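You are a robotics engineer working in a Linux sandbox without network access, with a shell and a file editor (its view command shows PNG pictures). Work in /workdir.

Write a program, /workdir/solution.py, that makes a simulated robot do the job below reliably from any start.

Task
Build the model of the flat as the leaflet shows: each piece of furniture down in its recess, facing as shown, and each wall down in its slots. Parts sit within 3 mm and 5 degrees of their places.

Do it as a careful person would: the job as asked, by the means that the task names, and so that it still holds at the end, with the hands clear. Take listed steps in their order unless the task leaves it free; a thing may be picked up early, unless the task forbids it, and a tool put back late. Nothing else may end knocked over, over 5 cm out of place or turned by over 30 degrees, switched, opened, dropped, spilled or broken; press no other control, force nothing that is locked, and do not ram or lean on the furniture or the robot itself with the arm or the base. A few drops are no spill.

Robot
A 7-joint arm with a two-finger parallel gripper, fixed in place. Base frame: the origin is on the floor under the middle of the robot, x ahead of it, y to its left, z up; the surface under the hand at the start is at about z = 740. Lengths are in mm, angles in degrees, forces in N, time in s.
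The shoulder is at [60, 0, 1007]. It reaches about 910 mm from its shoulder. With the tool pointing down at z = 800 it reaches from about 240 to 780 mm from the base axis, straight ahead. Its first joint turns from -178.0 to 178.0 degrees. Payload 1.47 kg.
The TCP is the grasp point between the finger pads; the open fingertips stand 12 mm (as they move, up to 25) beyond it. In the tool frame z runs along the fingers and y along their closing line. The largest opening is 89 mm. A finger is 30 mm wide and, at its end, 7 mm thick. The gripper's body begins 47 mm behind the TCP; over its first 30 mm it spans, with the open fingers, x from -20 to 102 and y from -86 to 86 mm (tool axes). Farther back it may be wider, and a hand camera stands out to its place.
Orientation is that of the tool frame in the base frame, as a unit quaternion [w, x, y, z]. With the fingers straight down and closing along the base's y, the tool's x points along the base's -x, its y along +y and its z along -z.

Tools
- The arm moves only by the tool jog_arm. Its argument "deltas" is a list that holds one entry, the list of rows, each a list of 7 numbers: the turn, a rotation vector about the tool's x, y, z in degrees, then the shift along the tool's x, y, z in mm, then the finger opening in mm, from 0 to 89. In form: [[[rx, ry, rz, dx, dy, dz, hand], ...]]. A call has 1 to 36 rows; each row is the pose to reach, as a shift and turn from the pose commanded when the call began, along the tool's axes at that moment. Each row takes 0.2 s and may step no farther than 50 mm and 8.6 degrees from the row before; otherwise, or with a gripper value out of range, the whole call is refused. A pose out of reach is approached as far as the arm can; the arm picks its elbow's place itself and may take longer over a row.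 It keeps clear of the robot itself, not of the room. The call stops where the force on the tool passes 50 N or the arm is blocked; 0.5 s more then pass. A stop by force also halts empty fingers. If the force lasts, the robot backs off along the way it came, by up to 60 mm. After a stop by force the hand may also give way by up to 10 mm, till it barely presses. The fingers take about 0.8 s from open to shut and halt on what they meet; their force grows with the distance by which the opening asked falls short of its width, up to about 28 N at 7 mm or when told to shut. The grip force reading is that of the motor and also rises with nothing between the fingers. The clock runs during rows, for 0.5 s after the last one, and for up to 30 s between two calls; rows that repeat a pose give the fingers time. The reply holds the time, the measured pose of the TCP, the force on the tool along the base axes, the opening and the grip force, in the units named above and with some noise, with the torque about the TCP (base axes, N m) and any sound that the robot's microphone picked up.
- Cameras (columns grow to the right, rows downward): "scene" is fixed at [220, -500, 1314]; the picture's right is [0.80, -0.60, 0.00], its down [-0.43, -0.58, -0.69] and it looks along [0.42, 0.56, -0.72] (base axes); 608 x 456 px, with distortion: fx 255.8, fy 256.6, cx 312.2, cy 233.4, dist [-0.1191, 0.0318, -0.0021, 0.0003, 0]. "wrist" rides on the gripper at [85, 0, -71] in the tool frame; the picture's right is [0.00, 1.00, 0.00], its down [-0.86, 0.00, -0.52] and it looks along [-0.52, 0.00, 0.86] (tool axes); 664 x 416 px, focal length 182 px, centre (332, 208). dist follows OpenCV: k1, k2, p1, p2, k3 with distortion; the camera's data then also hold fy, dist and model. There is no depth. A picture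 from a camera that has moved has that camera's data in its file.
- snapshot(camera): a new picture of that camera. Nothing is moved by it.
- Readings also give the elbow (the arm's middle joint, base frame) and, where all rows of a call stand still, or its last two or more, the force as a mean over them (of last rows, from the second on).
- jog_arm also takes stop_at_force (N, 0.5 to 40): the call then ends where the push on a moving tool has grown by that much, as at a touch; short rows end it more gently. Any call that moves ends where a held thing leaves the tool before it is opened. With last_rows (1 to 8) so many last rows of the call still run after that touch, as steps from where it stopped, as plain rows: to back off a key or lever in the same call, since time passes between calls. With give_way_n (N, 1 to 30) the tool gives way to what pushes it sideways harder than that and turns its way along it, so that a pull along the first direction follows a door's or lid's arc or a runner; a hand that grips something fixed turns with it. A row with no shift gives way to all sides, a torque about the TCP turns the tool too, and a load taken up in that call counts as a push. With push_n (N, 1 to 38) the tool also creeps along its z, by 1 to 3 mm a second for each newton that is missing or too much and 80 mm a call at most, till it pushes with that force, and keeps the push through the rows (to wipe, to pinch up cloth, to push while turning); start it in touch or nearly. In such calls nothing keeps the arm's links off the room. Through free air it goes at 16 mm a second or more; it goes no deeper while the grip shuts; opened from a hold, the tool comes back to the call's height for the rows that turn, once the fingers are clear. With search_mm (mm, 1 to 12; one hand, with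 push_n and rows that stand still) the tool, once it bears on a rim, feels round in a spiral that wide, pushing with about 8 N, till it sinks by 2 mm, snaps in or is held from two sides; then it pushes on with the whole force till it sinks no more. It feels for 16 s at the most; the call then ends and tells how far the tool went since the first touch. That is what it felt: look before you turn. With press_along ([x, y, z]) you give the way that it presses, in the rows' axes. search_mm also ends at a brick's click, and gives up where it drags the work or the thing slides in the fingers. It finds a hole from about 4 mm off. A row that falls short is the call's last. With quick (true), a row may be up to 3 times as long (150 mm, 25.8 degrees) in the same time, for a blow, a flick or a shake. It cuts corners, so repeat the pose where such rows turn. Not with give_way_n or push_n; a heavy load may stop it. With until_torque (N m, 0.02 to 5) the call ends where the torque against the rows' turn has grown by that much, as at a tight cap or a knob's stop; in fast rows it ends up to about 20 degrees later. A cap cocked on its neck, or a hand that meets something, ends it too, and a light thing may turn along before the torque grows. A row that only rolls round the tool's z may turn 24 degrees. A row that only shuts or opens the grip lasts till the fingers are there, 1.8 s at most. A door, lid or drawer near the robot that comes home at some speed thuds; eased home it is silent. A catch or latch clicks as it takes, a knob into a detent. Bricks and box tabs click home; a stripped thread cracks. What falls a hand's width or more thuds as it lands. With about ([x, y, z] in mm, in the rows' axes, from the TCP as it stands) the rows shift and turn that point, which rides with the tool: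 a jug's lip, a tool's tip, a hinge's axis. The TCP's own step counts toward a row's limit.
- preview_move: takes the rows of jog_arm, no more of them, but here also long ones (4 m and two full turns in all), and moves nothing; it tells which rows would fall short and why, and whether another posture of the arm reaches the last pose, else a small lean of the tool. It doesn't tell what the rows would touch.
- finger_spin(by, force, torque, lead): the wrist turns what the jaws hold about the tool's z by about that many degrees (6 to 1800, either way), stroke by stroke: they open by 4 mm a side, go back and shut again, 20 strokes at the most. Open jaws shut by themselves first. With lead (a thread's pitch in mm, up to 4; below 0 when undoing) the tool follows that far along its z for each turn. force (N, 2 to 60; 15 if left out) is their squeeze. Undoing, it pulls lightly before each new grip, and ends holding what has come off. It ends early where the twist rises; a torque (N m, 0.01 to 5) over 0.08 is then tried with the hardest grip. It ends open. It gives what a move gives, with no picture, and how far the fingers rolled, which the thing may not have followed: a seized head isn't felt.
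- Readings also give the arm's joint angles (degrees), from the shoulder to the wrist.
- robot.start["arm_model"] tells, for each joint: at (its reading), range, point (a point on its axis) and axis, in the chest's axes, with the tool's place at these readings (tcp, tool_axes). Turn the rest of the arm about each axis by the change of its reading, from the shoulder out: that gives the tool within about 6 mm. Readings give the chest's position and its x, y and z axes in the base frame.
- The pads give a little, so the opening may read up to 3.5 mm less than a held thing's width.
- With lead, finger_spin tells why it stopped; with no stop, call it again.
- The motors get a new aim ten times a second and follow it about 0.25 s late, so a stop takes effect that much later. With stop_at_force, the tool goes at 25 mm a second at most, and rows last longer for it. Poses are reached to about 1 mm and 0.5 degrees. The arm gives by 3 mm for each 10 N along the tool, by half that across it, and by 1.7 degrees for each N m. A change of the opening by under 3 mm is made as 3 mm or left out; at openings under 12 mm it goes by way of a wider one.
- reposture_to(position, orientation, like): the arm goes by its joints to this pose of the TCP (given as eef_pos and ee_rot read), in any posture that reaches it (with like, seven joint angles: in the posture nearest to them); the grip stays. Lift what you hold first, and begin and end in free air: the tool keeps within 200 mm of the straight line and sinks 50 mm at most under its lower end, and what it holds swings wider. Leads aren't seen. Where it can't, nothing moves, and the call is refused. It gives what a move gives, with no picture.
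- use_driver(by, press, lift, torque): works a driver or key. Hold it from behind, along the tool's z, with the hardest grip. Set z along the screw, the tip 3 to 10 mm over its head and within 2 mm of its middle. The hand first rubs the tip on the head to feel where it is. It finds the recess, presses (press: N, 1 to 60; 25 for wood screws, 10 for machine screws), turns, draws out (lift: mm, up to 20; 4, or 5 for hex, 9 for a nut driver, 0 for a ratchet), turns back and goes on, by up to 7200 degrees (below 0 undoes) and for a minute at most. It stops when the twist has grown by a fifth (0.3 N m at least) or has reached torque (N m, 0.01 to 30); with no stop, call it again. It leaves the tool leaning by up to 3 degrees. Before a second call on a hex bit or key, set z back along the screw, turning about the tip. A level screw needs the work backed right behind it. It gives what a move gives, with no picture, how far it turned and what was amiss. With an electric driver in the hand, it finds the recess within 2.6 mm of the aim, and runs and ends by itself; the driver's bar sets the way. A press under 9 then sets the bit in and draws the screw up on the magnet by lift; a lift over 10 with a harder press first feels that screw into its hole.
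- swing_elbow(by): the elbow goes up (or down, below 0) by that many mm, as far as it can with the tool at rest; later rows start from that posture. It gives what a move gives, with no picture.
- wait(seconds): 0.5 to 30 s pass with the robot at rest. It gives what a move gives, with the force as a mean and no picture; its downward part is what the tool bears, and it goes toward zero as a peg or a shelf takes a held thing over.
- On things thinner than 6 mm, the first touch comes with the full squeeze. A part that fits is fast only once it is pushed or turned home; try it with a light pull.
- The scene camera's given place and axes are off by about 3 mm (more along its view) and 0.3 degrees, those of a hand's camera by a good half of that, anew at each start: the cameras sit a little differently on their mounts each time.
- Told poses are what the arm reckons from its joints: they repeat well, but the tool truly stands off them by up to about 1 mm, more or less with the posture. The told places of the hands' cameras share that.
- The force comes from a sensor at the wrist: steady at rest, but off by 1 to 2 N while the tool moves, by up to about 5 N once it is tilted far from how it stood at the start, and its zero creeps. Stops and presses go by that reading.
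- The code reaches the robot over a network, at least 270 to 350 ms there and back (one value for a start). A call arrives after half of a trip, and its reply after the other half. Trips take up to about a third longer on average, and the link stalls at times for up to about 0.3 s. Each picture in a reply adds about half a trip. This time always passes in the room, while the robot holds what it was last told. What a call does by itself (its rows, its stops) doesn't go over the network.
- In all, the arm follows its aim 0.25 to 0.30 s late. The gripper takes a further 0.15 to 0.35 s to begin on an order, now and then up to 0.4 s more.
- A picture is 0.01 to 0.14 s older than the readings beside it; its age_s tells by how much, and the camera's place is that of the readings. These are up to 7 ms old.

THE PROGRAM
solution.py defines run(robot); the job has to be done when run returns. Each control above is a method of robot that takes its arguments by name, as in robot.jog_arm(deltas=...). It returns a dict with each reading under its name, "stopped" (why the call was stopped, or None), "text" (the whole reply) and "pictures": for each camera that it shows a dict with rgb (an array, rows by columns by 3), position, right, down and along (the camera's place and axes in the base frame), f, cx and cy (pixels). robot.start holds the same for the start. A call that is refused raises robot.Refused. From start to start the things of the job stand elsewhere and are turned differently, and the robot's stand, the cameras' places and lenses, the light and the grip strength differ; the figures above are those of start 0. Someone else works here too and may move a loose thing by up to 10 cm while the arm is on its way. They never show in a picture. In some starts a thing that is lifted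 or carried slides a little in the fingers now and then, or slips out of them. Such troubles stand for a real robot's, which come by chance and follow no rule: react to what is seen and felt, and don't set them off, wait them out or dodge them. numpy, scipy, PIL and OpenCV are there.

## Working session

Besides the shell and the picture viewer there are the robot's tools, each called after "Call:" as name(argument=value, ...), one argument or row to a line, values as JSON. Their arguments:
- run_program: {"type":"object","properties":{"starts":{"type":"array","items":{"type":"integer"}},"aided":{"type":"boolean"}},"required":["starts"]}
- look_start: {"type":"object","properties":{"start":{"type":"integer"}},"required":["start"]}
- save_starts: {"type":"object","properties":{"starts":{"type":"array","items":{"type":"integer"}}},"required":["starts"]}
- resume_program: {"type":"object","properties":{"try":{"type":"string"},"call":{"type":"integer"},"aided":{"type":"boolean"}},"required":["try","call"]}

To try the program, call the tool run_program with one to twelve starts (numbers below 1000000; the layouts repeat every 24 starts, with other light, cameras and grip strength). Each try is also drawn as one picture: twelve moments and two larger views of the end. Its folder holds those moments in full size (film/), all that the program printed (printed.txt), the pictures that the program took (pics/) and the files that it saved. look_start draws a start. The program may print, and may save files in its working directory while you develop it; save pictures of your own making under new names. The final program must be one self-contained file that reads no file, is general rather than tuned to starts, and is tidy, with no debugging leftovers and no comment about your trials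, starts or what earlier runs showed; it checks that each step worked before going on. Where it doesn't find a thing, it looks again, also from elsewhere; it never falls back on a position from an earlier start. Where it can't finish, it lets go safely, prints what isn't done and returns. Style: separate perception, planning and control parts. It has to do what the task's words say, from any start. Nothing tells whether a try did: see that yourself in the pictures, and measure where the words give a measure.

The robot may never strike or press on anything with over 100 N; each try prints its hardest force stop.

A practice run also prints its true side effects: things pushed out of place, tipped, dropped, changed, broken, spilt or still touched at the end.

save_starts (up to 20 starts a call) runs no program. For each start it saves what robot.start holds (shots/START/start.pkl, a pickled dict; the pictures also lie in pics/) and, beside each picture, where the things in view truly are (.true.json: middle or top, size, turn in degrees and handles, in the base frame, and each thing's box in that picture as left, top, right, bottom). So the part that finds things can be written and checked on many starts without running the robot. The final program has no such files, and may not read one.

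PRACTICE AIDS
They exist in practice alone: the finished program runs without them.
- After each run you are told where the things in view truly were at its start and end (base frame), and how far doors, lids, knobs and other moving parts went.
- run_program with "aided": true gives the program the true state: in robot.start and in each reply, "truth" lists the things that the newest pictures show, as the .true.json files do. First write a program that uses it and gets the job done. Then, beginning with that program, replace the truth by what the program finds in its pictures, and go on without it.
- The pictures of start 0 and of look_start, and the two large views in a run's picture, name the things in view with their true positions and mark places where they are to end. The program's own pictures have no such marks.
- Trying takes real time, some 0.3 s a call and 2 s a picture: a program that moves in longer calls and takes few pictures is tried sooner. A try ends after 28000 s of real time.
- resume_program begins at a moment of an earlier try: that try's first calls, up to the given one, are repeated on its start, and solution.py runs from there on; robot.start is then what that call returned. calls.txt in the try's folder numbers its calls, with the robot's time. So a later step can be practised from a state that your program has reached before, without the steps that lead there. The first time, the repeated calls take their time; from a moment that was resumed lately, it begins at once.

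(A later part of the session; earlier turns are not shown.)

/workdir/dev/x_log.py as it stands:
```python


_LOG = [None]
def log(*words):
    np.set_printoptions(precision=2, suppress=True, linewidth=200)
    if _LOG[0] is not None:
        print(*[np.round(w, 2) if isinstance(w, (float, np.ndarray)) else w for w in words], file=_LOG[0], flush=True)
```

```bash
cd /workdir; ls; wc -l src/*.py; cat build.sh; ls runs | tail -20
```

```text
build.sh
dev
pics
runs
shots
solution.py
src
start0
   177 src/a_geometry.py
   123 src/b_kit.py
   124 src/b_parts.py
    41 src/b_zhand.py
   223 src/c_vision.py
   220 src/d_finding.py
   103 src/d_scene.py
   252 src/d_spotting.py
   168 src/d_tumbled.py
   453 src/e_planning.py
   100 src/f_control.py
   617 src/g_job.py
  2601 total
#!/bin/bash
# ./build.sh [extras]   dev build;   ./build.sh final   strips the log lines
cd /workdir; cat $(ls src/*.py | LC_ALL=C sort) > /tmp/all.py
cat /tmp/all.py dev/x_log.py > dev/lib.py
if [ "$1" = final ]; then grep -v '^ *log(' /tmp/all.py > solution.py; else cat dev/lib.py "$@" > solution.py; fi
040_start49
041_start53
042_start53
043_start57
043_start59
043_start61
043_start63
043_start65
043_start67
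043_start69
043_start71
043_start73
043_start75
043_start77
043_start79
044_start53
045_start53
046_start53
047_start55
048_start55
```

```bash
cd /workdir; cat src/g_job.py
```

```text
# ======================================================================================
# The job: getting about and looking
# ======================================================================================

SURFACE_HEIGHT = 740.0
SURVEY_SPOTS = [(-330, 0), (90, 200), (290, 130), (480, 130), (480, -100), (290, -100), (100, -150)]
FURTHER_SPOTS = [(400, 330), (-500, -100), (-500, 150), (-330, 300), (-100, -170), (-80, 190), (560, 20), (380, 20)]


class Scout:
    """Moves the hand about the table and keeps the scene up to date."""

    def __init__(self, arm):
        self.arm, self.scene, self.tone, self.hold = arm, None, None, None
        self.faced, self.fallen, self.searches = set(), set(), Counter()

    def load(self):
        """What the hand carries, in the tool's frame."""
        return Boxes() if self.hold is None else self.hold.part.shape.blocks.at(self.hold.pose)

    def travel(self, goal, more=Boxes()):
        """Tells whether there was a way to the goal."""
        arm = self.arm
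        legs = route(arm.aim, arm.joints, goal, hand_boxes(arm.opening) + self.load(), self.scene.obstacles() + more)
        for straight, pose in legs or []:
            if not (arm.go(pose) if straight else arm.reposture(pose)):
                raise Trouble(f"the arm stopped on its way: {arm.stopped}")
        return legs is not None

    def look(self):
        view = self.arm.look()
        self.tone = balance(view, self.tone)
        return view

    def look_at(self, points, distance, wish, *without):
        """A view of the points, or None where there is no place to look from."""
        unsure = self.scene.unsure()
        for tool in itertools.islice(lookouts(points, distance, self.scene, wish, self.arm.joints, *without), 8):
            if self.travel(tool, unsure):
                return self.look()
        return None

    def look_down_on(self, spots, distance=290):
        """Views of these places on the table, or of what stands there."""
        views = [self.look_at(carry(self.scene.table, [[x, y, 0]]), distance, from_above)
                 or self.look_at(carry(self.scene.table, [[x, y, 95]]), distance - 70, from_above) for x, y in spots]
        return [view for view in views if view is not None]

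    def look_round(self, point, part):
        """Near views of a part about this point, from three sides."""
        wishes = [from_side((self.scene.table @ turn(z=yaw))[:3, 0], 35) for yaw in (30, 150, 270)]
        views = [self.look_at(point[None], 260 if part.is_wall else 170, wish, part) for wish in wishes]
        return [view for view in views if view is not None]

    def find_the_plate(self):
        height = SURFACE_HEIGHT - TABLE_TOP
        for camera, swing in [("scene", 0), ("wrist", 0), ("scene", 50), ("wrist", -50), ("wrist", -50)]:
            if swing:
                self.arm.reposture(turn(z=swing) @ self.arm.aim)
            view = self.arm.look(camera)
            match, plate = find_plate(view, height)
            if match > 0.65:
                self.tone = table_tone(view, plate)
                balance(view, self.tone)
                self.scene = Scene(plate, plate, find_leaflet([view], plate))
                return
        raise Trouble("the plate isn't to be seen")

    def feel_the_plate(self):
        """The height of the plate's top, from a touch with the shut fingers."""
        spot = carry(self.scene.plate, [-30, 0, tip_reach(0)])
        tool = tool_pose(spot, np.degrees(np.arctan2(spot[1], spot[0])))
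        self.arm.set_opening(0)
        height = None
        if self.travel(raised(tool, 70)):
            if self.arm.lower(raised(tool, 12)) and not self.arm.lower(raised(tool, -12), 1.5, 3):
                height = self.arm.pose[2, 3] - tip_reach(0)
            self.arm.go(raised(tool, 70))
        self.arm.set_opening(WIDEST)
        return height

    def calibrate(self):
        """Looks at the plate from all round, for its pose and for the camera's on the hand."""
        scene, views = self.scene, []
        for yaw, slant, distance in [(180, 25, 270), (250, 30, 230), (290, 10, 280), (0, 25, 260), (90, 10, 230)]:
            wish = from_side((scene.plate @ turn(z=yaw))[:3, 0], slant)
            views.append(self.look_at(scene.plate[None, :3, 3], distance, wish))
        views = [view for view in views if view is not None]
        self.tone = np.median([table_tone(view, scene.plate) for view in views], axis=0)
        for view in views:
            self.tone = balance(view, self.tone)
        scene.plate = fit_pose(PLATE, scene.plate, views, [0.01, 0.01, 3, 8, 8, 0.01], windows=(8, 6, 4, 2)).pose
        scene.leaflet = find_leaflet(views, scene.plate)
        fits = [(view, fit_pose(PLATE, scene.plate, [view], [1, 1, 1, 5, 5, 5])) for view in views]
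        fits = [(view, fit) for view, fit in fits if fit.count > 200 and fit.share > 0.7]
        if len(fits) < 2:
            raise Trouble("the plate doesn't look as the leaflet shows")
        height = self.feel_the_plate()
        self.arm.mount, scene.plate = calibrate_mount(
            [view for view, _ in fits], [inverse(view.pose) @ fit.pose for view, fit in fits], height)
        log("mount", untwist(self.arm.mount), len(fits), "felt", height, "plate", untwist(scene.plate)[2:], "leaflet", untwist(inverse(scene.plate) @ scene.leaflet)[2:5])
        scene.table = scene.plate
        for view in views:
            view.pose = view.told @ self.arm.mount
        scene.flooring = see_flooring(views, scene.plate)
        return views

    def survey(self):
        self.find_the_plate()
        scene, views = self.scene, self.calibrate()
        for spots in (SURVEY_SPOTS, FURTHER_SPOTS):
            if len(scene.loose) < len(PARTS):
                views += self.look_down_on(spots)
                if scene.rack is None:
                    self.note_the_rack(views)
                spot(FURNITURE, views, scene, WHOLE_TABLE)
        scene.surveyed = True
        log("missing", [p.name for p in PARTS if p not in scene.loose])

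    def check_the_plate(self):
        x, y, _ = carry(inverse(self.scene.table), self.scene.plate[:3, 3])
        views = self.look_down_on([(x - 80, y), (x + 80, y)], 310)
        if views:
            self.scene.plate = find_moved_plate(views, self.scene)

    def note_the_rack(self, views):
        """Finds the rack, and which wall stands where in it."""
        scene = self.scene
        sighting = find_rack(views, scene, WHOLE_TABLE, RACK_ROWS)
        if sighting is None or sighting.score < 0.55:
            return
        scene.rack = sighting.pose
        sides = [self.look_at(carry(scene.rack, [[0, 30 * side, 100]]), 220, from_side(side * scene.rack[:3, 1], 25))
                 for side in (1, -1)]
        scene.racked = sort_walls(WALLS, scene.rack, RACK_ROWS, views + [view for view in sides if view])
        for part, place in scene.racked.items():
            scene.note(part, scene.rack @ place)
        log("walls", [(p.name[:5], *np.round(untwist(scene.racked[p])[[2, 4]]).tolist()) for p in WALLS])

    def find_the_rack_again(self, views, area):
        scene = self.scene
        rows = [(part.shape.size[0], scene.racked[part][1, 3]) for part in scene.in_rack()]
        sighting = find_rack(views, scene, area, rows) if rows else None
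        if sighting is None or sighting.score < 0.6:
            return
        there, here = (examine_rack(pose, rows, views, scene).score for pose in (sighting.pose, scene.rack))
        if there > here + 0.1:
            rack = sighting.pose
            if rack[:3, 0] @ scene.rack[:3, 0] < 0:
                rack = rack @ shift(y=2 * np.mean(rows, axis=0)[1]) @ turn(z=180)
            for part in scene.in_rack():
                (scene.note if part in scene.loose else scene.lose)(part, rack @ scene.racked[part])
            scene.rack = rack

    def find_in_rack(self, part, views):
        """Tells whether a wall stands in its row of the rack."""
        scene = self.scene
        if part not in scene.racked:
            return False
        sighting = examine_row(part.shape, scene.rack @ scene.racked[part], views, scene.screens(part))
        log("  in rack", untwist(inverse(scene.rack @ scene.racked[part]) @ sighting.pose), sighting.edges, sighting.colours)
        if sighting.edges > 0.55 and sighting.colours > 0.7:
            scene.note(part, sighting.pose)
        return part in scene.loose

    def find_fallen(self, part, views, area):
        """Looks for a part that may lie anyhow, and makes sure of it from nearby."""
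        scene, last_pose = self.scene, self.scene.lost.get(part, self.scene.plate)
        for point in Evidence(part, views, scene).places(area, 2):
            if not part.is_wall:
                scene.lose(part, shift(*point) @ shift(*-part.shape.hull.centres[0]))
            near = sorted(views, key=lambda view: np.linalg.norm(view.eye - point))[:2]
            near += self.look_round(point + (40 if part.is_wall else 10) * UP, part)
            sighting = spot_fallen(part, point, last_pose, near, scene)
            if sighting is not None:
                scene.note(part, sighting.pose)
                for other in [] if part.is_wall else scene.seated_near(part, 20):
                    self.confirm(other, near)
                return

    def seek(self, part):
        """Looks for a part: round where it was last seen, then all over the table."""
        scene, views = self.scene, []
        x, y, _ = carry(inverse(scene.table), scene.lost.get(part, scene.plate)[:3, 3])
        self.faced.discard(part)
        self.searches[part] += 1
        for spots, area in [([(x - 50, y + 30), (x + 50, y - 50)], (x - 220, x + 220, y - 220, y + 220)),
                            ([(0, 0)] + SURVEY_SPOTS, WHOLE_TABLE), (FURTHER_SPOTS, WHOLE_TABLE)]:
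            views += self.look_down_on(spots, 250)
            if not views:
                continue
            if part.is_wall and scene.rack is None:
                self.note_the_rack(views)
            elif part.is_wall and not self.find_in_rack(part, views):
                self.find_the_rack_again(views, area)
                self.find_in_rack(part, views)
            elif not part.is_wall and part not in self.fallen:
                spot([part], views, scene, area)
            if part not in scene.loose and (part in self.fallen or area is WHOLE_TABLE):
                self.fallen.add(part)
                self.find_fallen(part, views, area)
            if part in scene.loose:
                log("  found again", part.name, untwist(scene.loose[part]))
                del self.searches[part]
                return
        raise Trouble(f"the {part.name} isn't to be found")

    def sight(self, part, views):
        """Fits a loose part to fresh views, of which the last has to show it."""
        scene = self.scene
        pose, screens = scene.loose[part], scene.screens(part)
        if part.is_wall:
            sighting = examine(part.shape, pose, views, screens, STANDING, (10, 6, 4, 2, 1.5))
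        elif scene.on_table(part, pose):
            sighting = examine(part.shape, pose, views[-1:], screens)
        else:
            sighting = examine(part.shape, pose, views, screens, NEARLY)
        log("  sight", untwist(inverse(scene.loose[part]) @ sighting.pose), sighting.edges, sighting.colours)
        if sighting.merit < 0.3 and sighting.edges < 0.7:
            scene.lose(part, pose)
            raise Trouble(f"the {part.name} isn't where it was")
        if len(views) > 1 and not (part.is_wall or part.handles or len(part.turns) > 1):
            same, other = (examine(part.shape, spun(part.shape, sighting.pose, yaw), views, screens) for yaw in (0, 180))
            log("  ways", same.score, other.score)
            sighting = other if other.score > same.score + 0.03 else sighting
        moved = displacement(part.shape, scene.loose[part], sighting.pose)
        scene.note(part, sighting.pose)
        if moved > 10:
            raise Trouble(f"the {part.name} isn't quite where it was")

    def check_surroundings(self, view):
        scene = self.scene
        gone = [part for part in FURNITURE if part in scene.loose and has_gone(part, scene, view)]
        for part in gone:
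            scene.lose(part, scene.loose[part])
        if gone:
            raise Trouble(f"the {gone[0].name} has been moved")

    def confirm(self, part, views):
        """Whether the views show a part still seated. If not, the scene is put right."""
        scene = self.scene
        seat = scene.plate @ scene.seated[part]
        sighting, down = examine_seat(part, seat, views, scene)
        if sighting.pixels <= 200 or down and sighting.edges > 0.55:
            return True
        views = views[-3:] + self.look_round(carry(seat, part.shape.size[2] * UP), part)
        sighting, down = examine_seat(part, seat, views, scene)
        if sighting.edges < 0.6:
            fallen = spot_fallen(part, carry(seat, part.shape.hull.centres[0]), seat, views, scene)
            if fallen and fallen.edges > sighting.edges + 0.12 and displacement(part.shape, fallen.pose, seat) > 8:
                sighting, down = fallen, False
        if not down:
            (scene.note if sighting.merit > 0.45 else scene.lose)(part, sighting.pose)
            self.fallen.add(part)
        return down

    def check_facing(self, part):
        """Tells the front of a plain cabinet, and which end is up, by its handles."""
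        scene, (end, front, top), height = self.scene, part.shape.high, part.handles[0][1]
        plain = []
        for side in (-1, 1):
            pose = scene.loose[part]
            face = carry(pose, [[x, side * (front + 1), z] for x in (-end, end) for z in (height - 28, height + 8)])
            view = self.look_at(face, 170, squarely_from(side * pose[:3, 1]), part)
            if view is None:
                continue
            self.sight(part, [view])
            shown = handles_show(part, scene.loose[part], view, scene.screens(part))
            log("  handles", side, shown)
            if shown is not None and shown[0] > 5:
                over = abs(shown[1] - (top - height)) < abs(shown[1] - height) and part in self.fallen
                pose = spun(part.shape, scene.loose[part], 180 * (side > 0))
                scene.note(part, pose @ shift(z=top) @ turn(y=180) if over else pose)
                self.faced.add(part)
                return
            if shown is not None and shown[0] < 3.5:
                plain.append(side)
        if len(plain) == 1 and part not in self.fallen:
            scene.note(part, spun(part.shape, scene.loose[part], 180 * (plain[0] < 0)))
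            self.faced.add(part)


# ======================================================================================
# The job: handling the parts
# ======================================================================================

ATTEMPTS, SEARCHES = 16, 3
HOVER = 8.0
NUDGES = [(0, 0), (0, 0), (1.5, 0), (-1.5, 0), (0, 1.2), (0, -1.2), (3, 0), (-3, 0)]
< truncated lines 292-302 >
...ings the open fingers over the part, looking at it on the way. Gives the views."""
        arm, scene, part = self.arm, self.scene, move.part
        high = first_look(move, scene.loose[part], scene.plate[2, 3] + 125)
        if high is None or not self.travel(high, scene.unsure()):
            self.blame(move, f"there is no way to the {part.name}")
        views = [self.look()]
        self.check_surroundings(views[0])
        self.sight(part, views)
        arm.ask = move.opening
        hover = move.hover(scene.loose[part], move.opening)
        if not (self.travel(hover) if part.is_wall else arm.lower(hover)):
            self.blame(move, f"the hand met something over the {part.name}")
        arm.set_opening(move.opening)
        views.append(self.look())
        self.check_surroundings(views[1])
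        self.sight(part, views)
        return views

    def reach_for(self, move):
        """Brings the open fingers round the part. Gives the views from the way there."""
        arm, scene, part, views = self.arm, self.scene, move.part, []
        if move.rescues_wall:
            arm.set_opening(move.opening)
            if not self.travel(move.hover(scene.loose[part], move.opening)):
                self.blame(move, f"there is no way to the {part.name}")
        else:
            views = self.come_over(move)
        if not arm.lower(scene.loose[part] @ move.approach):
            self.blame(move, f"the hand met something at the {part.name}")
        return views

    def blame(self, move, message):
        """Gives up a way of taking hold. The part is looked for anew, and another way preferred."""
        scene, part = self.scene, move.part
        scene.lose(part, {**scene.lost, **scene.loose}[part])
        scene.mishaps.append(scene.lost[part] @ move.approach)
        raise Trouble(message)

    def pick(self, move):
        arm, scene, part = self.arm, self.scene, move.part
        views = self.reach_for(move)
        arm.set_opening(move.width - 9)
        log("  grip", arm.opening, "of", move.width, arm.force, "tilt", 180 - lean(arm.pose), move.grip[:3, 3])
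        self.origin, screens = scene.loose[part], scene.screens(part)
        if part in scene.in_rack() and lean(self.origin) < 1:
            scene.racked[part] = inverse(scene.rack) @ self.origin
        scene.lose(part, self.origin)
        if not -4 < arm.opening - move.width < 2.5 + 0.5 * move.skew:
            self.blame(move, f"the fingers missed the {part.name}")
        if move.rescues_wall:
            view, in_hand = self.look(), inverse(move.grip)
        elif move.skew > 1:
            stood = inverse(arm.pose) @ self.origin
            arm.follow(line(arm.aim, raised(arm.aim, 15), 5) + [raised(arm.aim, 15)] * 3)
            view = self.look()
            in_hand = turned_pose(part, [stood, squared(stood, part)], view, screens)
        else:
            view = self.look()
            in_hand = squared(inverse(view.tool) @ gripped_pose(part, self.origin, views + [view], screens), part)
        scene.forget(part)
        self.hold, self.move, self.setbacks = Hold(part, in_hand, arm.opening, view, screens), move, 0
        if not arm.go(raised(arm.aim, 45), step=12):
            raise Trouble(f"lifting the {part.name} failed: {arm.stopped}")
        if not move.rescues_wall:
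            self.check_hold()

    def withdraw(self):
        """Opens a little, rises or backs clear of everything and opens wide."""
        arm, things = self.arm, self.scene.obstacles()
        if arm.ask < arm.opening - 3:
            arm.set_opening(arm.opening + 7)
        self.hold = None
        ways = [shift(*distance * way) @ arm.aim for way in (UP, -arm.aim[:3, 2]) for distance in range(0, 151, 10)]
        clear = next((pose for pose in ways if min(
            hand_boxes(opening).at(pose).gap(things, 25) for opening in (arm.opening, WIDEST)) > 20), raised(arm.aim, 150))
        if clear is not ways[0]:
            arm.go(clear, step=15)
        arm.set_opening(WIDEST)

    def check_hold(self):
        """A view, in which the held part has been seen in the fingers."""
        view = self.look()
        if not self.hold.update(view, self.scene.screens()):
            self.setbacks += 1
            raise Trouble(f"the {self.hold.part.name} doesn't sit well in the fingers")
        return view

    def take_aim(self):
        """The plate's pose as the hand's camera sees it from here."""
        view, scene = self.check_hold(), self.scene
        plate = locate_plate([view], scene, self.load().at(view.tool))
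        if plate is None:
            raise Trouble("the plate isn't where it was")
        scene.plate = level(plate, scene.plate[2, 3])
        return plate

    def insert(self, seat, depth):
        """Lowers the held part into this pose, giving way to the rim. Tells whether it got in."""
        arm, tool = self.arm, seat @ inverse(self.hold.pose)

        def height():
            return (arm.pose - tool)[2, 3]

        arm.follow(line(arm.aim, raised(tool, depth + HOVER), 3) + [raised(tool, depth + HOVER)] * 2)
        hanging, give = arm.force, np.zeros(3)
        for _ in range(5):
            arm.lower(shift(*give) @ raised(tool, -4), 1.3, 5)
            touch = height()
            log("  insert", round(touch, 1), untwist(inverse(seat) @ arm.pose @ self.hold.pose), arm.force - hanging)
            if touch < 1.2:
                return True
            arm.follow([shift(*give) @ raised(tool, touch - 2)] * 4)
            push = (arm.force - hanging) * [1, 1, 0]
            log("  press", round(height(), 1), arm.force - hanging)
            if touch - height() < 0.7 and (np.linalg.norm(push) < 1 or height() < depth - 3.5):
                break
            give = np.clip(give + np.clip(push / 4, -0.7, 0.7), -1.5, 1.5)
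            arm.follow([shift(*give) @ raised(tool, height() + 0.3)] * 2)
        if height() < depth - 3.5:
            return True
        arm.go(raised(arm.aim, HOVER + max(0, depth - height())), step=3)
        return False

    def feel_way_in(self, find_seat, depth):
        """Tries the seat, and then places a little to each side of it."""
        for along, across in NUDGES:
            seat, sideways = find_seat(), unit(self.arm.aim[:3, 1] * [1, 1, 0])
            if self.insert(shift(*(along * np.cross(sideways, UP) + across * sideways)) @ seat, depth):
                return
        raise Trouble(f"the {self.hold.part.name} doesn't go in")

    def seat(self):
        arm, scene, part, seat = self.arm, self.scene, self.move.part, self.move.seat
        side, height = way_in(part, seat, scene)

        def above(plate, up):
            return plate @ shift(*side, part.depth + up) @ seat @ inverse(self.hold.pose)

        if not self.travel(above(scene.plate, height)):
            raise Trouble(f"there is no way to the {part.name}'s place")
        plate = self.take_aim()
        if not (arm.go(above(plate, height)) and arm.lower(above(plate, HOVER))):
            raise Trouble(f"the {part.name} met something on its way down")
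        self.feel_way_in(lambda: self.take_aim() @ seat, part.depth)
        scene.seated[part] = seat
        self.withdraw()
        self.check_seat(part)

    def check_seat(self, part):
        scene, seat = self.scene, self.scene.plate @ self.scene.seated[part]
        if part.is_wall:
            outward = seat[:3, 1] * np.sign((seat - scene.plate)[:3, 3] @ seat[:3, 1])
            view = self.look_at(carry(seat, [[0, 0, 85]]), 220, either_side(outward, 35), part)
        else:
            view = self.look()
        if view is not None and not self.confirm(part, [view]):
            raise Trouble(f"the {part.name} isn't down in its place")

    def put_down(self, goal):
        arm, scene, part = self.arm, self.scene, self.hold.part
        if not self.travel(raised(goal @ inverse(self.hold.pose), 45)):
            raise Trouble(f"there is no way to put the {part.name} down")
        view = self.look()
        self.hold.update(view, scene.screens())
        if self.setbacks < 2:
            self.check_surroundings(view)
        tool = goal @ inverse(self.hold.pose)
        arm.go(raised(tool, 45))
        if arm.lower(raised(tool, 6)):
            arm.lower(raised(tool, -6), 1.5)
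        log("  put down", untwist(inverse(goal) @ arm.pose @ self.hold.pose))
        scene.note(part, goal)
        self.withdraw()

    def put_in_rack(self, place):
        """Lowers the held wall into a row, however it hangs, and lets it settle between the pads."""
        arm, scene, part = self.arm, self.scene, self.hold.part
        tool, height = place @ inverse(self.hold.pose), 70
        if not self.travel(raised(tool, height)):
            raise Trouble("there is no way to the rack")
        for across in (0, 1.2, -1.2, 2.4, -2.4, 3.6, -3.6, 0):
            arm.go(raised(tool @ shift(y=across), height + 3), step=3)
            arm.lower(raised(tool @ shift(y=across), -3), 3)
            height = (arm.pose - tool)[2, 3]
            log("  rack", across, round(height, 1), arm.force)
            if height < RACK_DEPTH - 4:
                break
        arm.set_opening(self.move.width + 6)
        scene.lose(part, place)
        scene.racked.pop(part, None)
        if lean(place) < 1:
            scene.racked[part] = inverse(scene.rack) @ place
        self.withdraw()

    def put_back(self):
        scene, move = self.scene, self.move
        if move.part.is_wall:
            self.put_in_rack(move.goal if move.rescues_wall else scene.rack @ scene.racked[move.part])
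        else:
            self.put_down(self.origin)

    def make_room(self, part):
        """Marks a wall that hems a piece in to go back to the rack, or else has the part looked for anew."""
        scene = self.scene
        walls = [other for other in scene.seated_near(part, 120) if other.is_wall]
        if walls and not any(other.is_wall for other in [part, *scene.astray()]):
            scene.note(walls[0], scene.poses()[walls[0]])
        else:
            self.give_ups[part] += 1
            scene.lose(part, scene.loose[part])

    def choose_move(self, part):
        """What to pick up next for this part's sake. Whatever lies about on the model goes first."""
        scene = self.scene
        for other in [other for other in scene.lost if not self.searches[other]]:
            self.attempt(self.seek, other)
        move = plan_tidying([other for other in scene.astray() if other is not part or part.is_wall], scene)
        if move is None:
            if part not in scene.loose:
                self.seek(part)
                return self.choose_move(part)
            if part.handles and part not in self.faced and lean(scene.loose[part]) < 3:
                self.check_facing(part)
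            upright = part in scene.in_rack() if part.is_wall else lean(scene.loose[part]) < 3
            move = plan_next(part, scene, upright and (part in self.faced or not part.handles))
        if move is None:
            self.make_room(part)
            raise Trouble(f"the {part.name} can't be reached")
        log("  move", move.part.name, "seat" if move.seat is not None else "aside", round(move.cost, 1))
        return move

    def step(self, part):
        """Does the next thing that brings this part nearer to its seat."""
        if self.hold is None:
            self.pick(self.choose_move(part))
        if self.move.rescues_wall:
            self.put_in_rack(self.move.goal)
            self.inspect(list(self.scene.seated))
        elif self.setbacks >= 2:
            self.put_back()
            self.check_the_plate()
        elif self.move.seat is None:
            self.put_down(self.move.goal)
        else:
            self.seat()

    def recover(self):
        """After a step that failed: gets the hand clear, and finds out whether it still holds."""
        arm, scene = self.arm, self.scene
        if self.hold is not None:
            arm.rest(4)
            if arm.opening > min(self.hold.opening, self.move.width) - 3:
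                self.setbacks += 1
                underside = self.load().at(arm.aim).corners()[:, 2].min()
                arm.go(raised(arm.aim, max(0, scene.plate[2, 3] + 30 - underside)), step=12)
                return
            scene.lose(self.hold.part, arm.pose @ self.hold.pose)
            self.fallen.add(self.hold.part)
        self.withdraw()

    def let_go(self):
        """Sets down what the hand still holds, where it was taken from or else where it is."""
        if self.hold is not None:
            self.setbacks = 2
            self.attempt(self.put_back)
        if self.hold is not None:
            self.attempt(self.arm.lower, raised(self.arm.aim, -250))
            self.scene.lose(self.hold.part, self.arm.pose @ self.hold.pose)
            self.attempt(self.withdraw)

    def attempt(self, action, *arguments):
        """Tells whether the action went through."""
        try:
            action(*arguments)
            return True
        except (Trouble, self.arm.robot.Refused, ValueError) as trouble:
            log("TROUBLE", trouble if isinstance(trouble, Trouble) else __import__("traceback").format_exc())
            return False

    def install(self, parts):
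        """Works on the first part that isn't seated, till each is seated or has been given up."""
        attempts = Counter()
        while waiting := [part for part in parts if part not in self.scene.seated and attempts[part] < ATTEMPTS
                          and self.searches[part] + self.give_ups[part] < SEARCHES]:
            attempts[waiting[0]] += 1
            log(waiting[0].name)
            if not self.attempt(self.step, waiting[0]) and not self.attempt(self.recover):
                self.attempt(self.recover)
        self.let_go()

    def inspect(self, parts):
        """Looks at the model from all round, for parts that aren't down in their places."""
        scene, centre = self.scene, carry(self.scene.plate, [[0, 0, 90]])
        wishes = [from_side((scene.plate @ turn(z=yaw))[:3, 0], 30) for yaw in (215, 325)] + [from_above]
        views = [view for view in (self.look_at(centre, 240, wish) for wish in wishes) if view is not None]
        for part in parts:
            if views and part in scene.seated:
                log(part.name)
                self.confirm(part, views)

    def build(self):
        self.survey()
        for parts, new in [(FURNITURE, FURNITURE), (PARTS, WALLS)]:
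            for _ in range(2):
                self.install(parts)
                self.attempt(self.inspect, new)
                if all(part in self.scene.seated for part in parts):
                    break


def run(robot):
    builder = Builder(Arm(robot))
    builder.attempt(builder.build)
    builder.let_go()
    left = [part.name for part in PARTS if builder.scene is None or part not in builder.scene.seated]
    print("Not in place: " + ", ".join(left) if left else "The flat is built.")
```

```bash
cd /workdir; cat src/f_control.py src/d_scene.py src/b_zhand.py
```

```text
# ======================================================================================
# Control
# ======================================================================================

class Trouble(Exception):
    """A step didn't work."""


class Arm:
    """The arm's controls, in terms of poses in the base frame."""

    def __init__(self, robot):
        self.robot = robot
        self.mount, self.offsets, self.settled = np.eye(4), [], True
        self._note(robot.start)
        self.aim, self.ask = self.pose, self.opening

    def _note(self, reply):
        w, x, y, z = reply["ee_rot"]
        self.pose = shift(*reply["eef_pos"])
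        self.pose[:3, :3] = Rotation.from_quat([x, y, z, w]).as_matrix()
        self.opening, self.joints = reply["opening"], np.array(reply["joint angles"], float)
        self.force = np.array(reply.get("mean force", reply["force"]), float)
        self.stopped, self.text = reply["stopped"], reply["text"]
        log("    stop:", self.stopped[:110], self.force) if self.stopped else None
        if self.stopped and "left the tool" in self.stopped:
            self.aim = self.pose
            raise Trouble("the part slipped out of the fingers")

    def _aim_after_stop(self, path):
        """A touch leaves the aim on the path, as far along as the tool got."""
        if "row's line" not in self.text:
            return self.pose
        fine = [pose for a, b in zip(path, path[1:]) for pose in [a] + line(a, b, 0.1, 0.1)]
        return min(fine, key=lambda pose: np.linalg.norm((pose - self.pose)[:3, 3]))

    def follow(self, poses, **guards):
        """Runs through closely spaced poses. Tells whether it got to the last one."""
        self.settled = True
        for first in range(0, len(poses), 18):
            path = poses[first:first + 18]
            rows = [[*map(float, untwist(inverse(self.aim) @ pose)), float(self.ask)] for pose in path]
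            self._note(self.robot.jog_arm(deltas=[rows], **guards))
            if self.stopped:
                self.aim = self._aim_after_stop([self.aim] + path)
                return False
            self.aim = path[-1]
        return True

    def go(self, goal, step=30.0, **guards):
        return self.follow(line(self.aim, goal, step, 6.0) + [goal], **guards)

    def lower(self, goal, step=5.0, force=4):
        """Goes gently, and stops at a touch."""
        return self.go(goal, step, stop_at_force=force)

    def rest(self, rows=2):
        return self.follow([self.aim] * rows)

    def set_opening(self, opening):
        opening = float(np.clip(opening, 0, WIDEST))
        if opening != self.ask or abs(opening - self.opening) > 3:
            self.ask = opening
            self.rest(3)

    def reposture(self, goal):
        """Goes to the pose by the joints, elbow up."""
        x, y, z, w = map(float, Rotation.from_matrix(goal[:3, :3]).as_quat())
        self.settled = False
        try:
            self._note(self.robot.reposture_to(
                position=[float(v) for v in goal[:3, 3]], orientation=[w, x, y, z],
                like=[float(angle) for angle in posture(goal, -50)]))
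        except self.robot.Refused:
            return self._swing(goal)
        self.aim = self.pose if self.stopped else goal
        return not self.stopped

    def _swing(self, goal):
        """Takes the way that the joints would take, in short straight steps."""
        log("  swing by rows")
        stops = [self.aim, *map(tool_at, np.linspace(self.joints, posture(goal, -50), 12)[1:-1]), goal]
        return self.follow([pose for a, b in zip(stops, stops[1:]) for pose in line(a, b, 30, 6)] + [goal])

    def look(self, camera="wrist"):
        if not self.settled:
            self.rest(1)
        picture = self.robot.snapshot(camera=camera)["pictures"][camera]
        if camera == "scene":
            return View(picture)
        return self._wrist_view(picture)

    def _wrist_view(self, picture):
        """The camera's told place is tied to the hand's, so that both tell of the same room."""
        self.offsets.append(np.array(picture["position"]) - carry(self.pose, CAMERA[:3, 3]))
        view = View(dict(picture, position=picture["position"] - np.median(self.offsets, axis=0)))
        view.put_on_hand(self.opening, self.mount)
        return view


# ======================================================================================
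# Perception: what is known of the table
# ======================================================================================

TABLE_AREA = (-630, 630, -215, 485)
WHOLE_TABLE = (-660, 660, -260, 480)
TABLE_TOP = -PLATE_SIZE[2]
ROOM = Boxes.spanning((*TABLE_AREA, TABLE_TOP - 40, TABLE_TOP), (-900, 900, 490, 600, -100, 900),
                      (690, 800, -900, 600, -100, 900))
ROBOT_COLUMN = Boxes.spanning((-10, 130, -70, 70, 0, 1070))


@dataclass
class Scene:
    """Where things are. The table's frame is where the plate stood at first, and `flooring` is
    how its top looked then.

    A part is loose (with its pose), seated (with its pose on the plate), lost (with the pose
    in which it was last seen), in the hand, or not seen yet. Each wall has its place in the rack.
    `mishaps` are the poses of the hand in which it couldn't take hold.
    """
    table: np.ndarray
    plate: np.ndarray
    leaflet: np.ndarray = None
    flooring: np.ndarray = None
    rack: np.ndarray = None
    loose: dict = field(default_factory=dict)
    seated: dict = field(default_factory=dict)
    lost: dict = field(default_factory=dict)
    racked: dict = field(default_factory=dict)
    mishaps: list = field(default_factory=list)
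    surveyed: bool = False

    def poses(self):
        return {**self.loose, **{part: self.plate @ seat for part, seat in self.seated.items()}}

    def note(self, part, pose):
        """The part lies loose in this pose."""
        self.forget(part)
        self.loose[part] = pose

    def lose(self, part, pose):
        self.forget(part)
        self.lost[part] = pose

    def forget(self, part):
        for known in (self.loose, self.seated, self.lost):
            known.pop(part, None)

    def on_table(self, part, pose):
        """Whether the part rests squarely on the table in this pose."""
        underside = carry(inverse(self.table) @ pose, part.shape.hull.corners())[:, 2].min()
        return abs(underside - TABLE_TOP) < 3 and np.abs(pose[2, :3]).max() > 0.999

    def in_rack(self):
        """The walls that stand in their rows, or did when they were last seen."""
        known = {**self.loose, **self.lost}
        return [part for part, place in self.racked.items()
                if part in known and abs((inverse(self.rack @ place) @ known[part])[1:3, 3]).max() < 4]

    def astray(self):
        """The loose parts that aren't where they could stay, the walls first."""
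        return [part for part in WALLS + FURNITURE if part in self.loose and part not in self.in_rack()
                and (part.is_wall or not self.on_table(part, self.loose[part]))]

    def seated_near(self, part, reach):
        """The seated parts within this distance of a loose one, the nearest first."""
        hulls = {other: other.shape.hull.at(pose) for other, pose in self.poses().items()}
        gaps = {other: hulls[other].gap(hulls[part], reach + 1) for other in self.seated}
        return sorted((other for other in gaps if gaps[other] < reach), key=gaps.get)

    def parts(self, *without):
        return sum((part.shape.blocks.at(pose) for part, pose in self.poses().items()
                    if part not in without), Boxes())

    def stands(self):
        return sum((boxes.at(pose) for boxes, pose in [(LEAFLET_BULK, self.leaflet), (RACK.blocks, self.rack)]
                    if pose is not None), Boxes())

    def floors(self):
        return ROOM.at(self.table) + PLATE.hull.at(self.plate)

    def screens(self, *without):
        """What may hide a thing from a camera."""
        return self.parts(*without) + self.stands() + PLATE.hull.grown(-0.05).at(self.plate)

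    def obstacles(self):
        lost = [part.shape.blocks.at(pose) for part, pose in self.lost.items()]
        return sum(lost, self.parts() + self.stands() + self.floors() + ROBOT_COLUMN)

    def unsure(self):
        """Where things may stand that haven't been seen yet, or have been moved since."""
        if not self.surveyed:
            return (Boxes.spanning((*TABLE_AREA, TABLE_TOP, TABLE_TOP + 110)).at(self.table)
                    + LEAFLET_BULK.grown(15).at(self.leaflet))
        floor = self.table[2, 3] + TABLE_TOP
        places = [(pose, 110, part.shape.size[2] - 12) for part, pose in {**self.loose, **self.lost}.items()
                  if not part.is_wall]
        places += [(pose, 170, 190) for part, pose in self.lost.items() if part.is_wall and part not in self.in_rack()]
        return Boxes.spanning(*[[*np.c_[pose[:2, 3] - reach, pose[:2, 3] + reach].ravel(), floor, floor + height]
                                for pose, reach, height in places])


# ======================================================================================
# The hand's shape
# ======================================================================================

WIDEST = 89.0
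CAMERA = shift(85, 0, -70) @ turn(y=-31.13) @ turn(z=90)


def tip_reach(opening):
    """How far the fingertips stand beyond the TCP."""
    return float(np.interp(opening, [0, 6, 16, 24, 34, 46, 55, 70, 89],
                           [24.1, 24.6, 25.1, 25.1, 24.5, 23.2, 21.8, 18.5, 12.2]))


def finger_boxes(opening):
    tip, inner = tip_reach(opening), opening / 2
    spans = []
    for side in (-1, 1):
        for half, near, far, low, high in [(15.5, 0, 7, 0, 40), (8.5, 7, 11.5, 9, 40),
                                           (13, 1, 19, 38, 66), (9, 17, 34, 43, 72),
                                           (9, 32, 50, 52, 92)]:
            spans.append((-half, half, side * (inner + near), side * (inner + far),
                          tip - high, tip - low))
    return Boxes.spanning(*spans)


PALM = Boxes.spanning((-26, 35, -52, 52, -100, -46.5))
HAND_BODY = PALM + Boxes.spanning((-40, 40, -52, 52, -190, -85), (-62, -30, -22, 22, -128, -83),
                                  (35, 80, -10, 10, -128, -78), (76, 112, -18, 18, -102, -58),
                                  (-55, 55, -55, 55, -300, -190))


def hand_boxes(opening):
    return finger_boxes(opening) + HAND_BODY


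def hand_outline(opening):
    """What of the hand stands in the wrist camera's way, with room for the mount's play."""
    return (finger_boxes(opening) + PALM).grown(np.array([2.5, 2.0, 2.5]))
```

```bash
cd /workdir; sed -n 286,304p src/g_job.py; cat src/a_geometry.py src/b_kit.py
```

```text
# The job: handling the parts
# ======================================================================================

ATTEMPTS, SEARCHES = 16, 3
HOVER = 8.0
NUDGES = [(0, 0), (0, 0), (1.5, 0), (-1.5, 0), (0, 1.2), (0, -1.2), (3, 0), (-3, 0)]


class Builder(Scout):
    """Takes the parts one by one and seats them."""

    def __init__(self, arm):
        super().__init__(arm)
        self.move, self.origin, self.setbacks, self.give_ups = None, None, 0, Counter()

    def come_over(self, move):
        """Brings the open fingers over the part, looking at it on the way. Gives the views."""
        arm, scene, part = self.arm, self.scene, move.part
        high = first_look(move, scene.loose[part], scene.plate[2, 3] + 125)
"""Builds the model flat: furniture into its recesses, then the walls into their slots.

Parts: geometry, the kit (what the leaflet shows), perception, planning, control, the job.
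Lengths are in mm, angles in degrees, forces in N. Poses are 4 x 4 matrices.
"""
import copy
import itertools
from collections import Counter
from dataclasses import dataclass, field, replace

import cv2
import numpy as np
from scipy import ndimage
from scipy.optimize import least_squares, linear_sum_assignment
from scipy.spatial.transform import Rotation

# ======================================================================================
# Geometry
# ======================================================================================

UP = np.array([0.0, 0.0, 1.0])


def shift(x=0.0, y=0.0, z=0.0):
    pose = np.eye(4)
    pose[:3, 3] = x, y, z
    return pose


def turn(x=0.0, y=0.0, z=0.0):
    """The pose that turns by this rotation vector."""
    pose = np.eye(4)
    pose[:3, :3] = cv2.Rodrigues(np.radians([float(x), float(y), float(z)]))[0]
    return pose


def twist(step):
    """The pose for a rotation vector and a shift, given as six numbers."""
    return shift(*step[3:]) @ turn(*step[:3])


def untwist(pose):
    return np.r_[Rotation.from_matrix(pose[:3, :3]).as_rotvec(degrees=True), pose[:3, 3]]


def inverse(pose):
    return np.linalg.inv(pose)


def carry(pose, points):
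    return np.asarray(points, float) @ pose[:3, :3].T + pose[:3, 3]


def heading(pose):
    return float(np.degrees(np.arctan2(pose[1, 0], pose[0, 0])))


def lean(pose):
    """The angle between the pose's z axis and the vertical."""
    return float(np.degrees(np.arccos(np.clip(pose[2, 2], -1, 1))))


def level(pose, z=None):
    """The upright pose nearest to this one, if wanted at another height."""
    return shift(pose[0, 3], pose[1, 3], pose[2, 3] if z is None else z) @ turn(z=heading(pose))


def apart(a, b):
    """The distance and the angle between two poses."""
    step = untwist(inverse(a) @ b)
    return float(np.linalg.norm(step[3:])), float(np.linalg.norm(step[:3]))


def between(a, b, part):
    return a @ twist(untwist(inverse(a) @ b) * part)


def spun(shape, pose, yaw):
    """The shape's pose turned about the vertical through its middle."""
    middle = carry(pose, shape.hull.centres[0])
    return shift(*middle) @ turn(z=yaw) @ shift(*-middle) @ pose


def resting(shape, way):
    """The shape turned in this way, with its middle over the origin and its underside at z = 0."""
    corners = carry(way, shape.hull.corners())
    return shift(*-corners.mean(0)[:2], -corners[:, 2].min()) @ way


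def displacement(shape, a, b):
    """How far the shape's corners move at the most, from one pose to the other."""
    corners = shape.hull.corners()
    return float(np.linalg.norm(carry(a, corners) - carry(b, corners), axis=1).max())


def unit(vectors):
    return vectors / np.maximum(np.linalg.norm(vectors, axis=-1, keepdims=True), 1e-9)


def wrap(angle):
    return (angle + 180) % 360 - 180


def raised(pose, by):
    return shift(z=by) @ pose


def spread(low, high, step):
    """Evenly spaced numbers between two ends, about a step apart."""
    count = max(1, int(round((high - low) / step)))
    return low + (np.arange(count) + 0.5) * (high - low) / count


class Boxes:
    """A set of oriented boxes, for lines of sight and for clearances."""

    def __init__(self, axes=(), centres=(), halves=()):
        self.axes = np.reshape(axes, (-1, 3, 3)).astype(float)
        self.centres = np.reshape(centres, (-1, 3)).astype(float)
        self.halves = np.reshape(halves, (-1, 3)).astype(float)

    @classmethod
    def spanning(cls, *spans):
        """Boxes along the axes, each given as x0, x1, y0, y1, z0, z1."""
        spans = np.reshape(spans, (-1, 3, 2)).astype(float)
        return cls([np.eye(3)] * len(spans), spans.mean(2), np.abs(np.diff(spans)[..., 0]) / 2)

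    def __len__(self):
        return len(self.centres)

    def __add__(self, other):
        return Boxes(np.r_[self.axes, other.axes], np.r_[self.centres, other.centres],
                     np.r_[self.halves, other.halves])

    def at(self, pose):
        return Boxes(pose[:3, :3] @ self.axes, carry(pose, self.centres), self.halves)

    def grown(self, margin):
        return Boxes(self.axes, self.centres, np.maximum(self.halves + margin, 0.01))

    def corners(self):
        signs = np.array(list(itertools.product((-1, 1), repeat=3)))
        reach = np.einsum("bij,bkj->bki", self.axes, self.halves[:, None] * signs)
        return (self.centres[:, None] + reach).reshape(-1, 3)

    def hide(self, points, eye):
        """Which of the points can't be seen from the eye."""
        return self.free_way(points, eye) < 1

    def free_way(self, points, eye):
        """What share of the way from the eye to each point is free."""
        if not len(self) or not len(points):
            return np.ones(len(points))
        start = np.einsum("bi,bij->bj", eye - self.centres, self.axes)[:, None]
        way = (points - eye) @ self.axes
        way = np.where(np.abs(way) < 1e-9, 1e-9, way)
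        middle, reach = -start / way, self.halves[:, None] / np.abs(way)
        enter, leave = (middle - reach).max(2), (middle + reach).min(2)
        return np.where((enter < leave) & (leave > 0), np.minimum(enter, 1), 1).min(0)

    def gap(self, other, far=60.0):
        """The clearance to other boxes, at most `far`; below zero where they overlap."""
        if not len(self) or not len(other):
            return far
        offset = other.centres[None] - self.centres[:, None]
        radii = np.linalg.norm(self.halves, axis=1)[:, None] + np.linalg.norm(other.halves, axis=1)
        i, j = np.nonzero(np.linalg.norm(offset, axis=2) - radii < far)
        if not len(i):
            return far
        a, b = self.axes[i].transpose(0, 2, 1), other.axes[j].transpose(0, 2, 1)
        crossed = np.cross(a[:, :, None], b[:, None]).reshape(-1, 9, 3)
        ways = unit(np.concatenate([a, b, crossed], 1))
        extent = (np.abs(ways @ self.axes[i]) @ self.halves[i][..., None]
                  + np.abs(ways @ other.axes[j]) @ other.halves[j][..., None])[..., 0]
        gaps = np.abs(ways @ offset[i, j][..., None])[..., 0] - extent
        gaps[np.linalg.norm(ways, axis=2) < 0.5] = -np.inf
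        return float(min(far, gaps.max(1).min()))


# ======================================================================================
# The kit: the parts' shapes, and their places as the leaflet shows them
# ======================================================================================

class Shape:
    """A thing made of coloured blocks (colour, x0, x1, y0, y1, z0, z1), standing on z = 0.

    Its front looks along -y. `paint` lies flush in the blocks' faces. From these come the
    sample points on its edges and faces that pictures are compared with.
    """

    def __init__(self, blocks, paint=(), step=3.0):
        self.blocks = Boxes.spanning(*[block[1:] for block in blocks])
        corners = self.blocks.corners()
        self.low, self.high = corners.min(0), corners.max(0)
        self.size = self.high - self.low
        self.hull = Boxes.spanning(np.c_[self.low, self.high])
        self.weight_point = np.average(self.blocks.centres, axis=0, weights=self.blocks.halves.prod(1))
        self.colour_names = np.array([block[0] for block in [*blocks, *paint]] + [""])
        self.spans = np.reshape([block[1:] for block in [*blocks, *paint]], (-1, 3, 2))
        self.edge_points, self.edge_ways = self._sample_edges(step)
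        self.edge_light = np.zeros_like(self.edge_ways)
        self.face_points, self.face_normals, self.face_colours = self._sample_faces(step)

    def colour_at(self, points):
        inside = ((points[:, None] > self.spans[..., 0])
                  & (points[:, None] < self.spans[..., 1])).all(2)
        last = inside.shape[1] - 1 - inside[:, ::-1].argmax(1)
        return self.colour_names[np.where(inside[:, :len(self.blocks)].any(1), last, -1)]

    def boxes_of(self, colour):
        return Boxes.spanning(*self.spans[self.colour_names[:-1] == colour])

    def _sample_edges(self, step):
        points, ways, axes = [], [], np.eye(3)
        for span, (a, b, c) in itertools.product(self.spans, [(0, 1, 2), (1, 2, 0), (2, 0, 1)]):
            if span[a, 1] - span[a, 0] < 4:
                continue
            for u, v in itertools.product(span[b], span[c]):
                line = np.outer(spread(span[a, 0] + 1, span[a, 1] - 1, min(step, np.ptp(span[a]) / 8)), axes[a])
                line += u * axes[b] + v * axes[c]
                around = np.array([self.colour_at(line + 0.1 * (i * axes[b] + j * axes[c]))
                                   for i in (-1, 1) for j in (-1, 1)]).T
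                real = [list(row).count("") % 2 == 1 or ("" in row and len(set(row)) > 2)
                        for row in around]
                points += list(line[real])
                ways += [axes[a]] * sum(real)
        points, first = np.unique(np.round(points, 2), axis=0, return_index=True)
        return points, np.array(ways)[first]

    def _sample_faces(self, step):
        points, normals = [], []
        for span, axis, side in itertools.product(self.spans[:len(self.blocks)], range(3), (0, 1)):
            ticks = [[span[k, side]] if k == axis else spread(*span[k], step) for k in range(3)]
            grid = np.array(list(itertools.product(*ticks)))
            normal = np.eye(3)[axis] * (2 * side - 1)
            bare = grid[self.colour_at(grid + 0.1 * normal) == ""]
            points += list(bare)
            normals += [normal] * len(bare)
        points, normals = np.array(points), np.array(normals)
        return points, normals, self.colour_at(points - 0.1 * normals)


RECESSES = [(-85, 103, 120, 24), (-105, 40, 80, 32), (15, 80, 24, 70), (62, 104, 38, 22),
            (122, 75, 46, 80), (119, -20, 52, 24), (10, -69, 34, 88), (-137, -75, 16, 70),
            (60, -105, 34, 20), (130, -82, 30, 66)]
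ROUND_RECESS = (-65, -70, 14)
SLOTS = [(-153, 65.5, 5.7, 83), (-153, -71.5, 5.7, 71), (153, 0, 5.7, 200), (0, 123, 260, 5.7),
         (-72.5, -123, 135, 5.7), (75, -123, 90, 5.7), (35, 76.5, 5.7, 61), (35, -57.5, 5.7, 99),
         (46, -40, 10, 5.7), (118, -40, 46, 5.7)]
PLATE_SIZE = (340, 280, 27.3)
FLOOR_SIZE = (312, 252)
PLAY = 0.4


class Plate:
    """The model's base. Its origin is the middle of its top, x to the right, y to the back."""

    def __init__(self):
        length, width, height = PLATE_SIZE
        self.blocks = self.hull = Boxes.spanning(
            (-length / 2, length / 2, -width / 2, width / 2, -height, 0))
        holes = np.concatenate([self._outline(*hole, PLAY) for hole in RECESSES + SLOTS] + [self._circle()])
        holes = holes[(np.abs(holes[:, 0] + holes[:, 1])[:, :2] < np.divide(FLOOR_SIZE, 2)).all(1)]
        floor, rim = self._outline(0, 0, *FLOOR_SIZE, 0), self._outline(0, 0, length, width, 0)
        floor = floor[self.brightness(*(floor[:, 0] - 3 * floor[:, 1]).T[:2]) > 0.5]
        self.edge_points, outward = np.concatenate([holes, floor, rim]).transpose(1, 0, 2)
        self.edge_ways = np.cross(UP, outward)
        self.edge_light = outward * np.repeat([1, -1, 0], [len(holes), len(floor), len(rim)])[:, None]

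    @staticmethod
    def _outline(x, y, length, width, more):
        """Points on a rectangle, each with the way out of it."""
        samples = []
        for axis, sign in itertools.product((0, 1), (-1, 1)):
            outward, along = np.eye(3)[axis] * sign, np.eye(3)[1 - axis]
            across, reach = (length, width)[axis] / 2 + more, (width, length)[axis] / 2 - 1.5
            samples += [([x, y, 0] + outward * across + along * place, outward) for place in spread(-reach, reach, 4)]
        return np.array(samples)

    @staticmethod
    def _circle():
        x, y, radius = ROUND_RECESS
        angles = spread(0, 2 * np.pi, 0.3)
        outward = np.c_[np.cos(angles), np.sin(angles), 0 * angles]
        return np.stack([[x, y, 0] + outward * (radius + PLAY), outward], 1)

    @staticmethod
    def brightness(x, y):
        """How light the empty plate is at these places, from 0 to 1."""
        floor = (np.abs(x) < FLOOR_SIZE[0] / 2) & (np.abs(y) < FLOOR_SIZE[1] / 2)
        light = np.where(floor, np.where(x < 35, 1.0, np.where(y > -40, 0.8, 0.6)), 0.3)
        for cx, cy, length, width in RECESSES + SLOTS:
            light[(np.abs(x - cx) < length / 2) & (np.abs(y - cy) < width / 2)] = 0.1
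        light[np.hypot(x - ROUND_RECESS[0], y - ROUND_RECESS[1]) < ROUND_RECESS[2]] = 0.1
        return light


PLATE = Plate()
PLATE_RIM = Shape([("brown", *span, 0, PLATE_SIZE[2]) for span in [
    (-170, 170, -140, -126), (-170, 170, 126, 140), (-170, -156, -126, 126), (156, 170, -126, 126)]])
```

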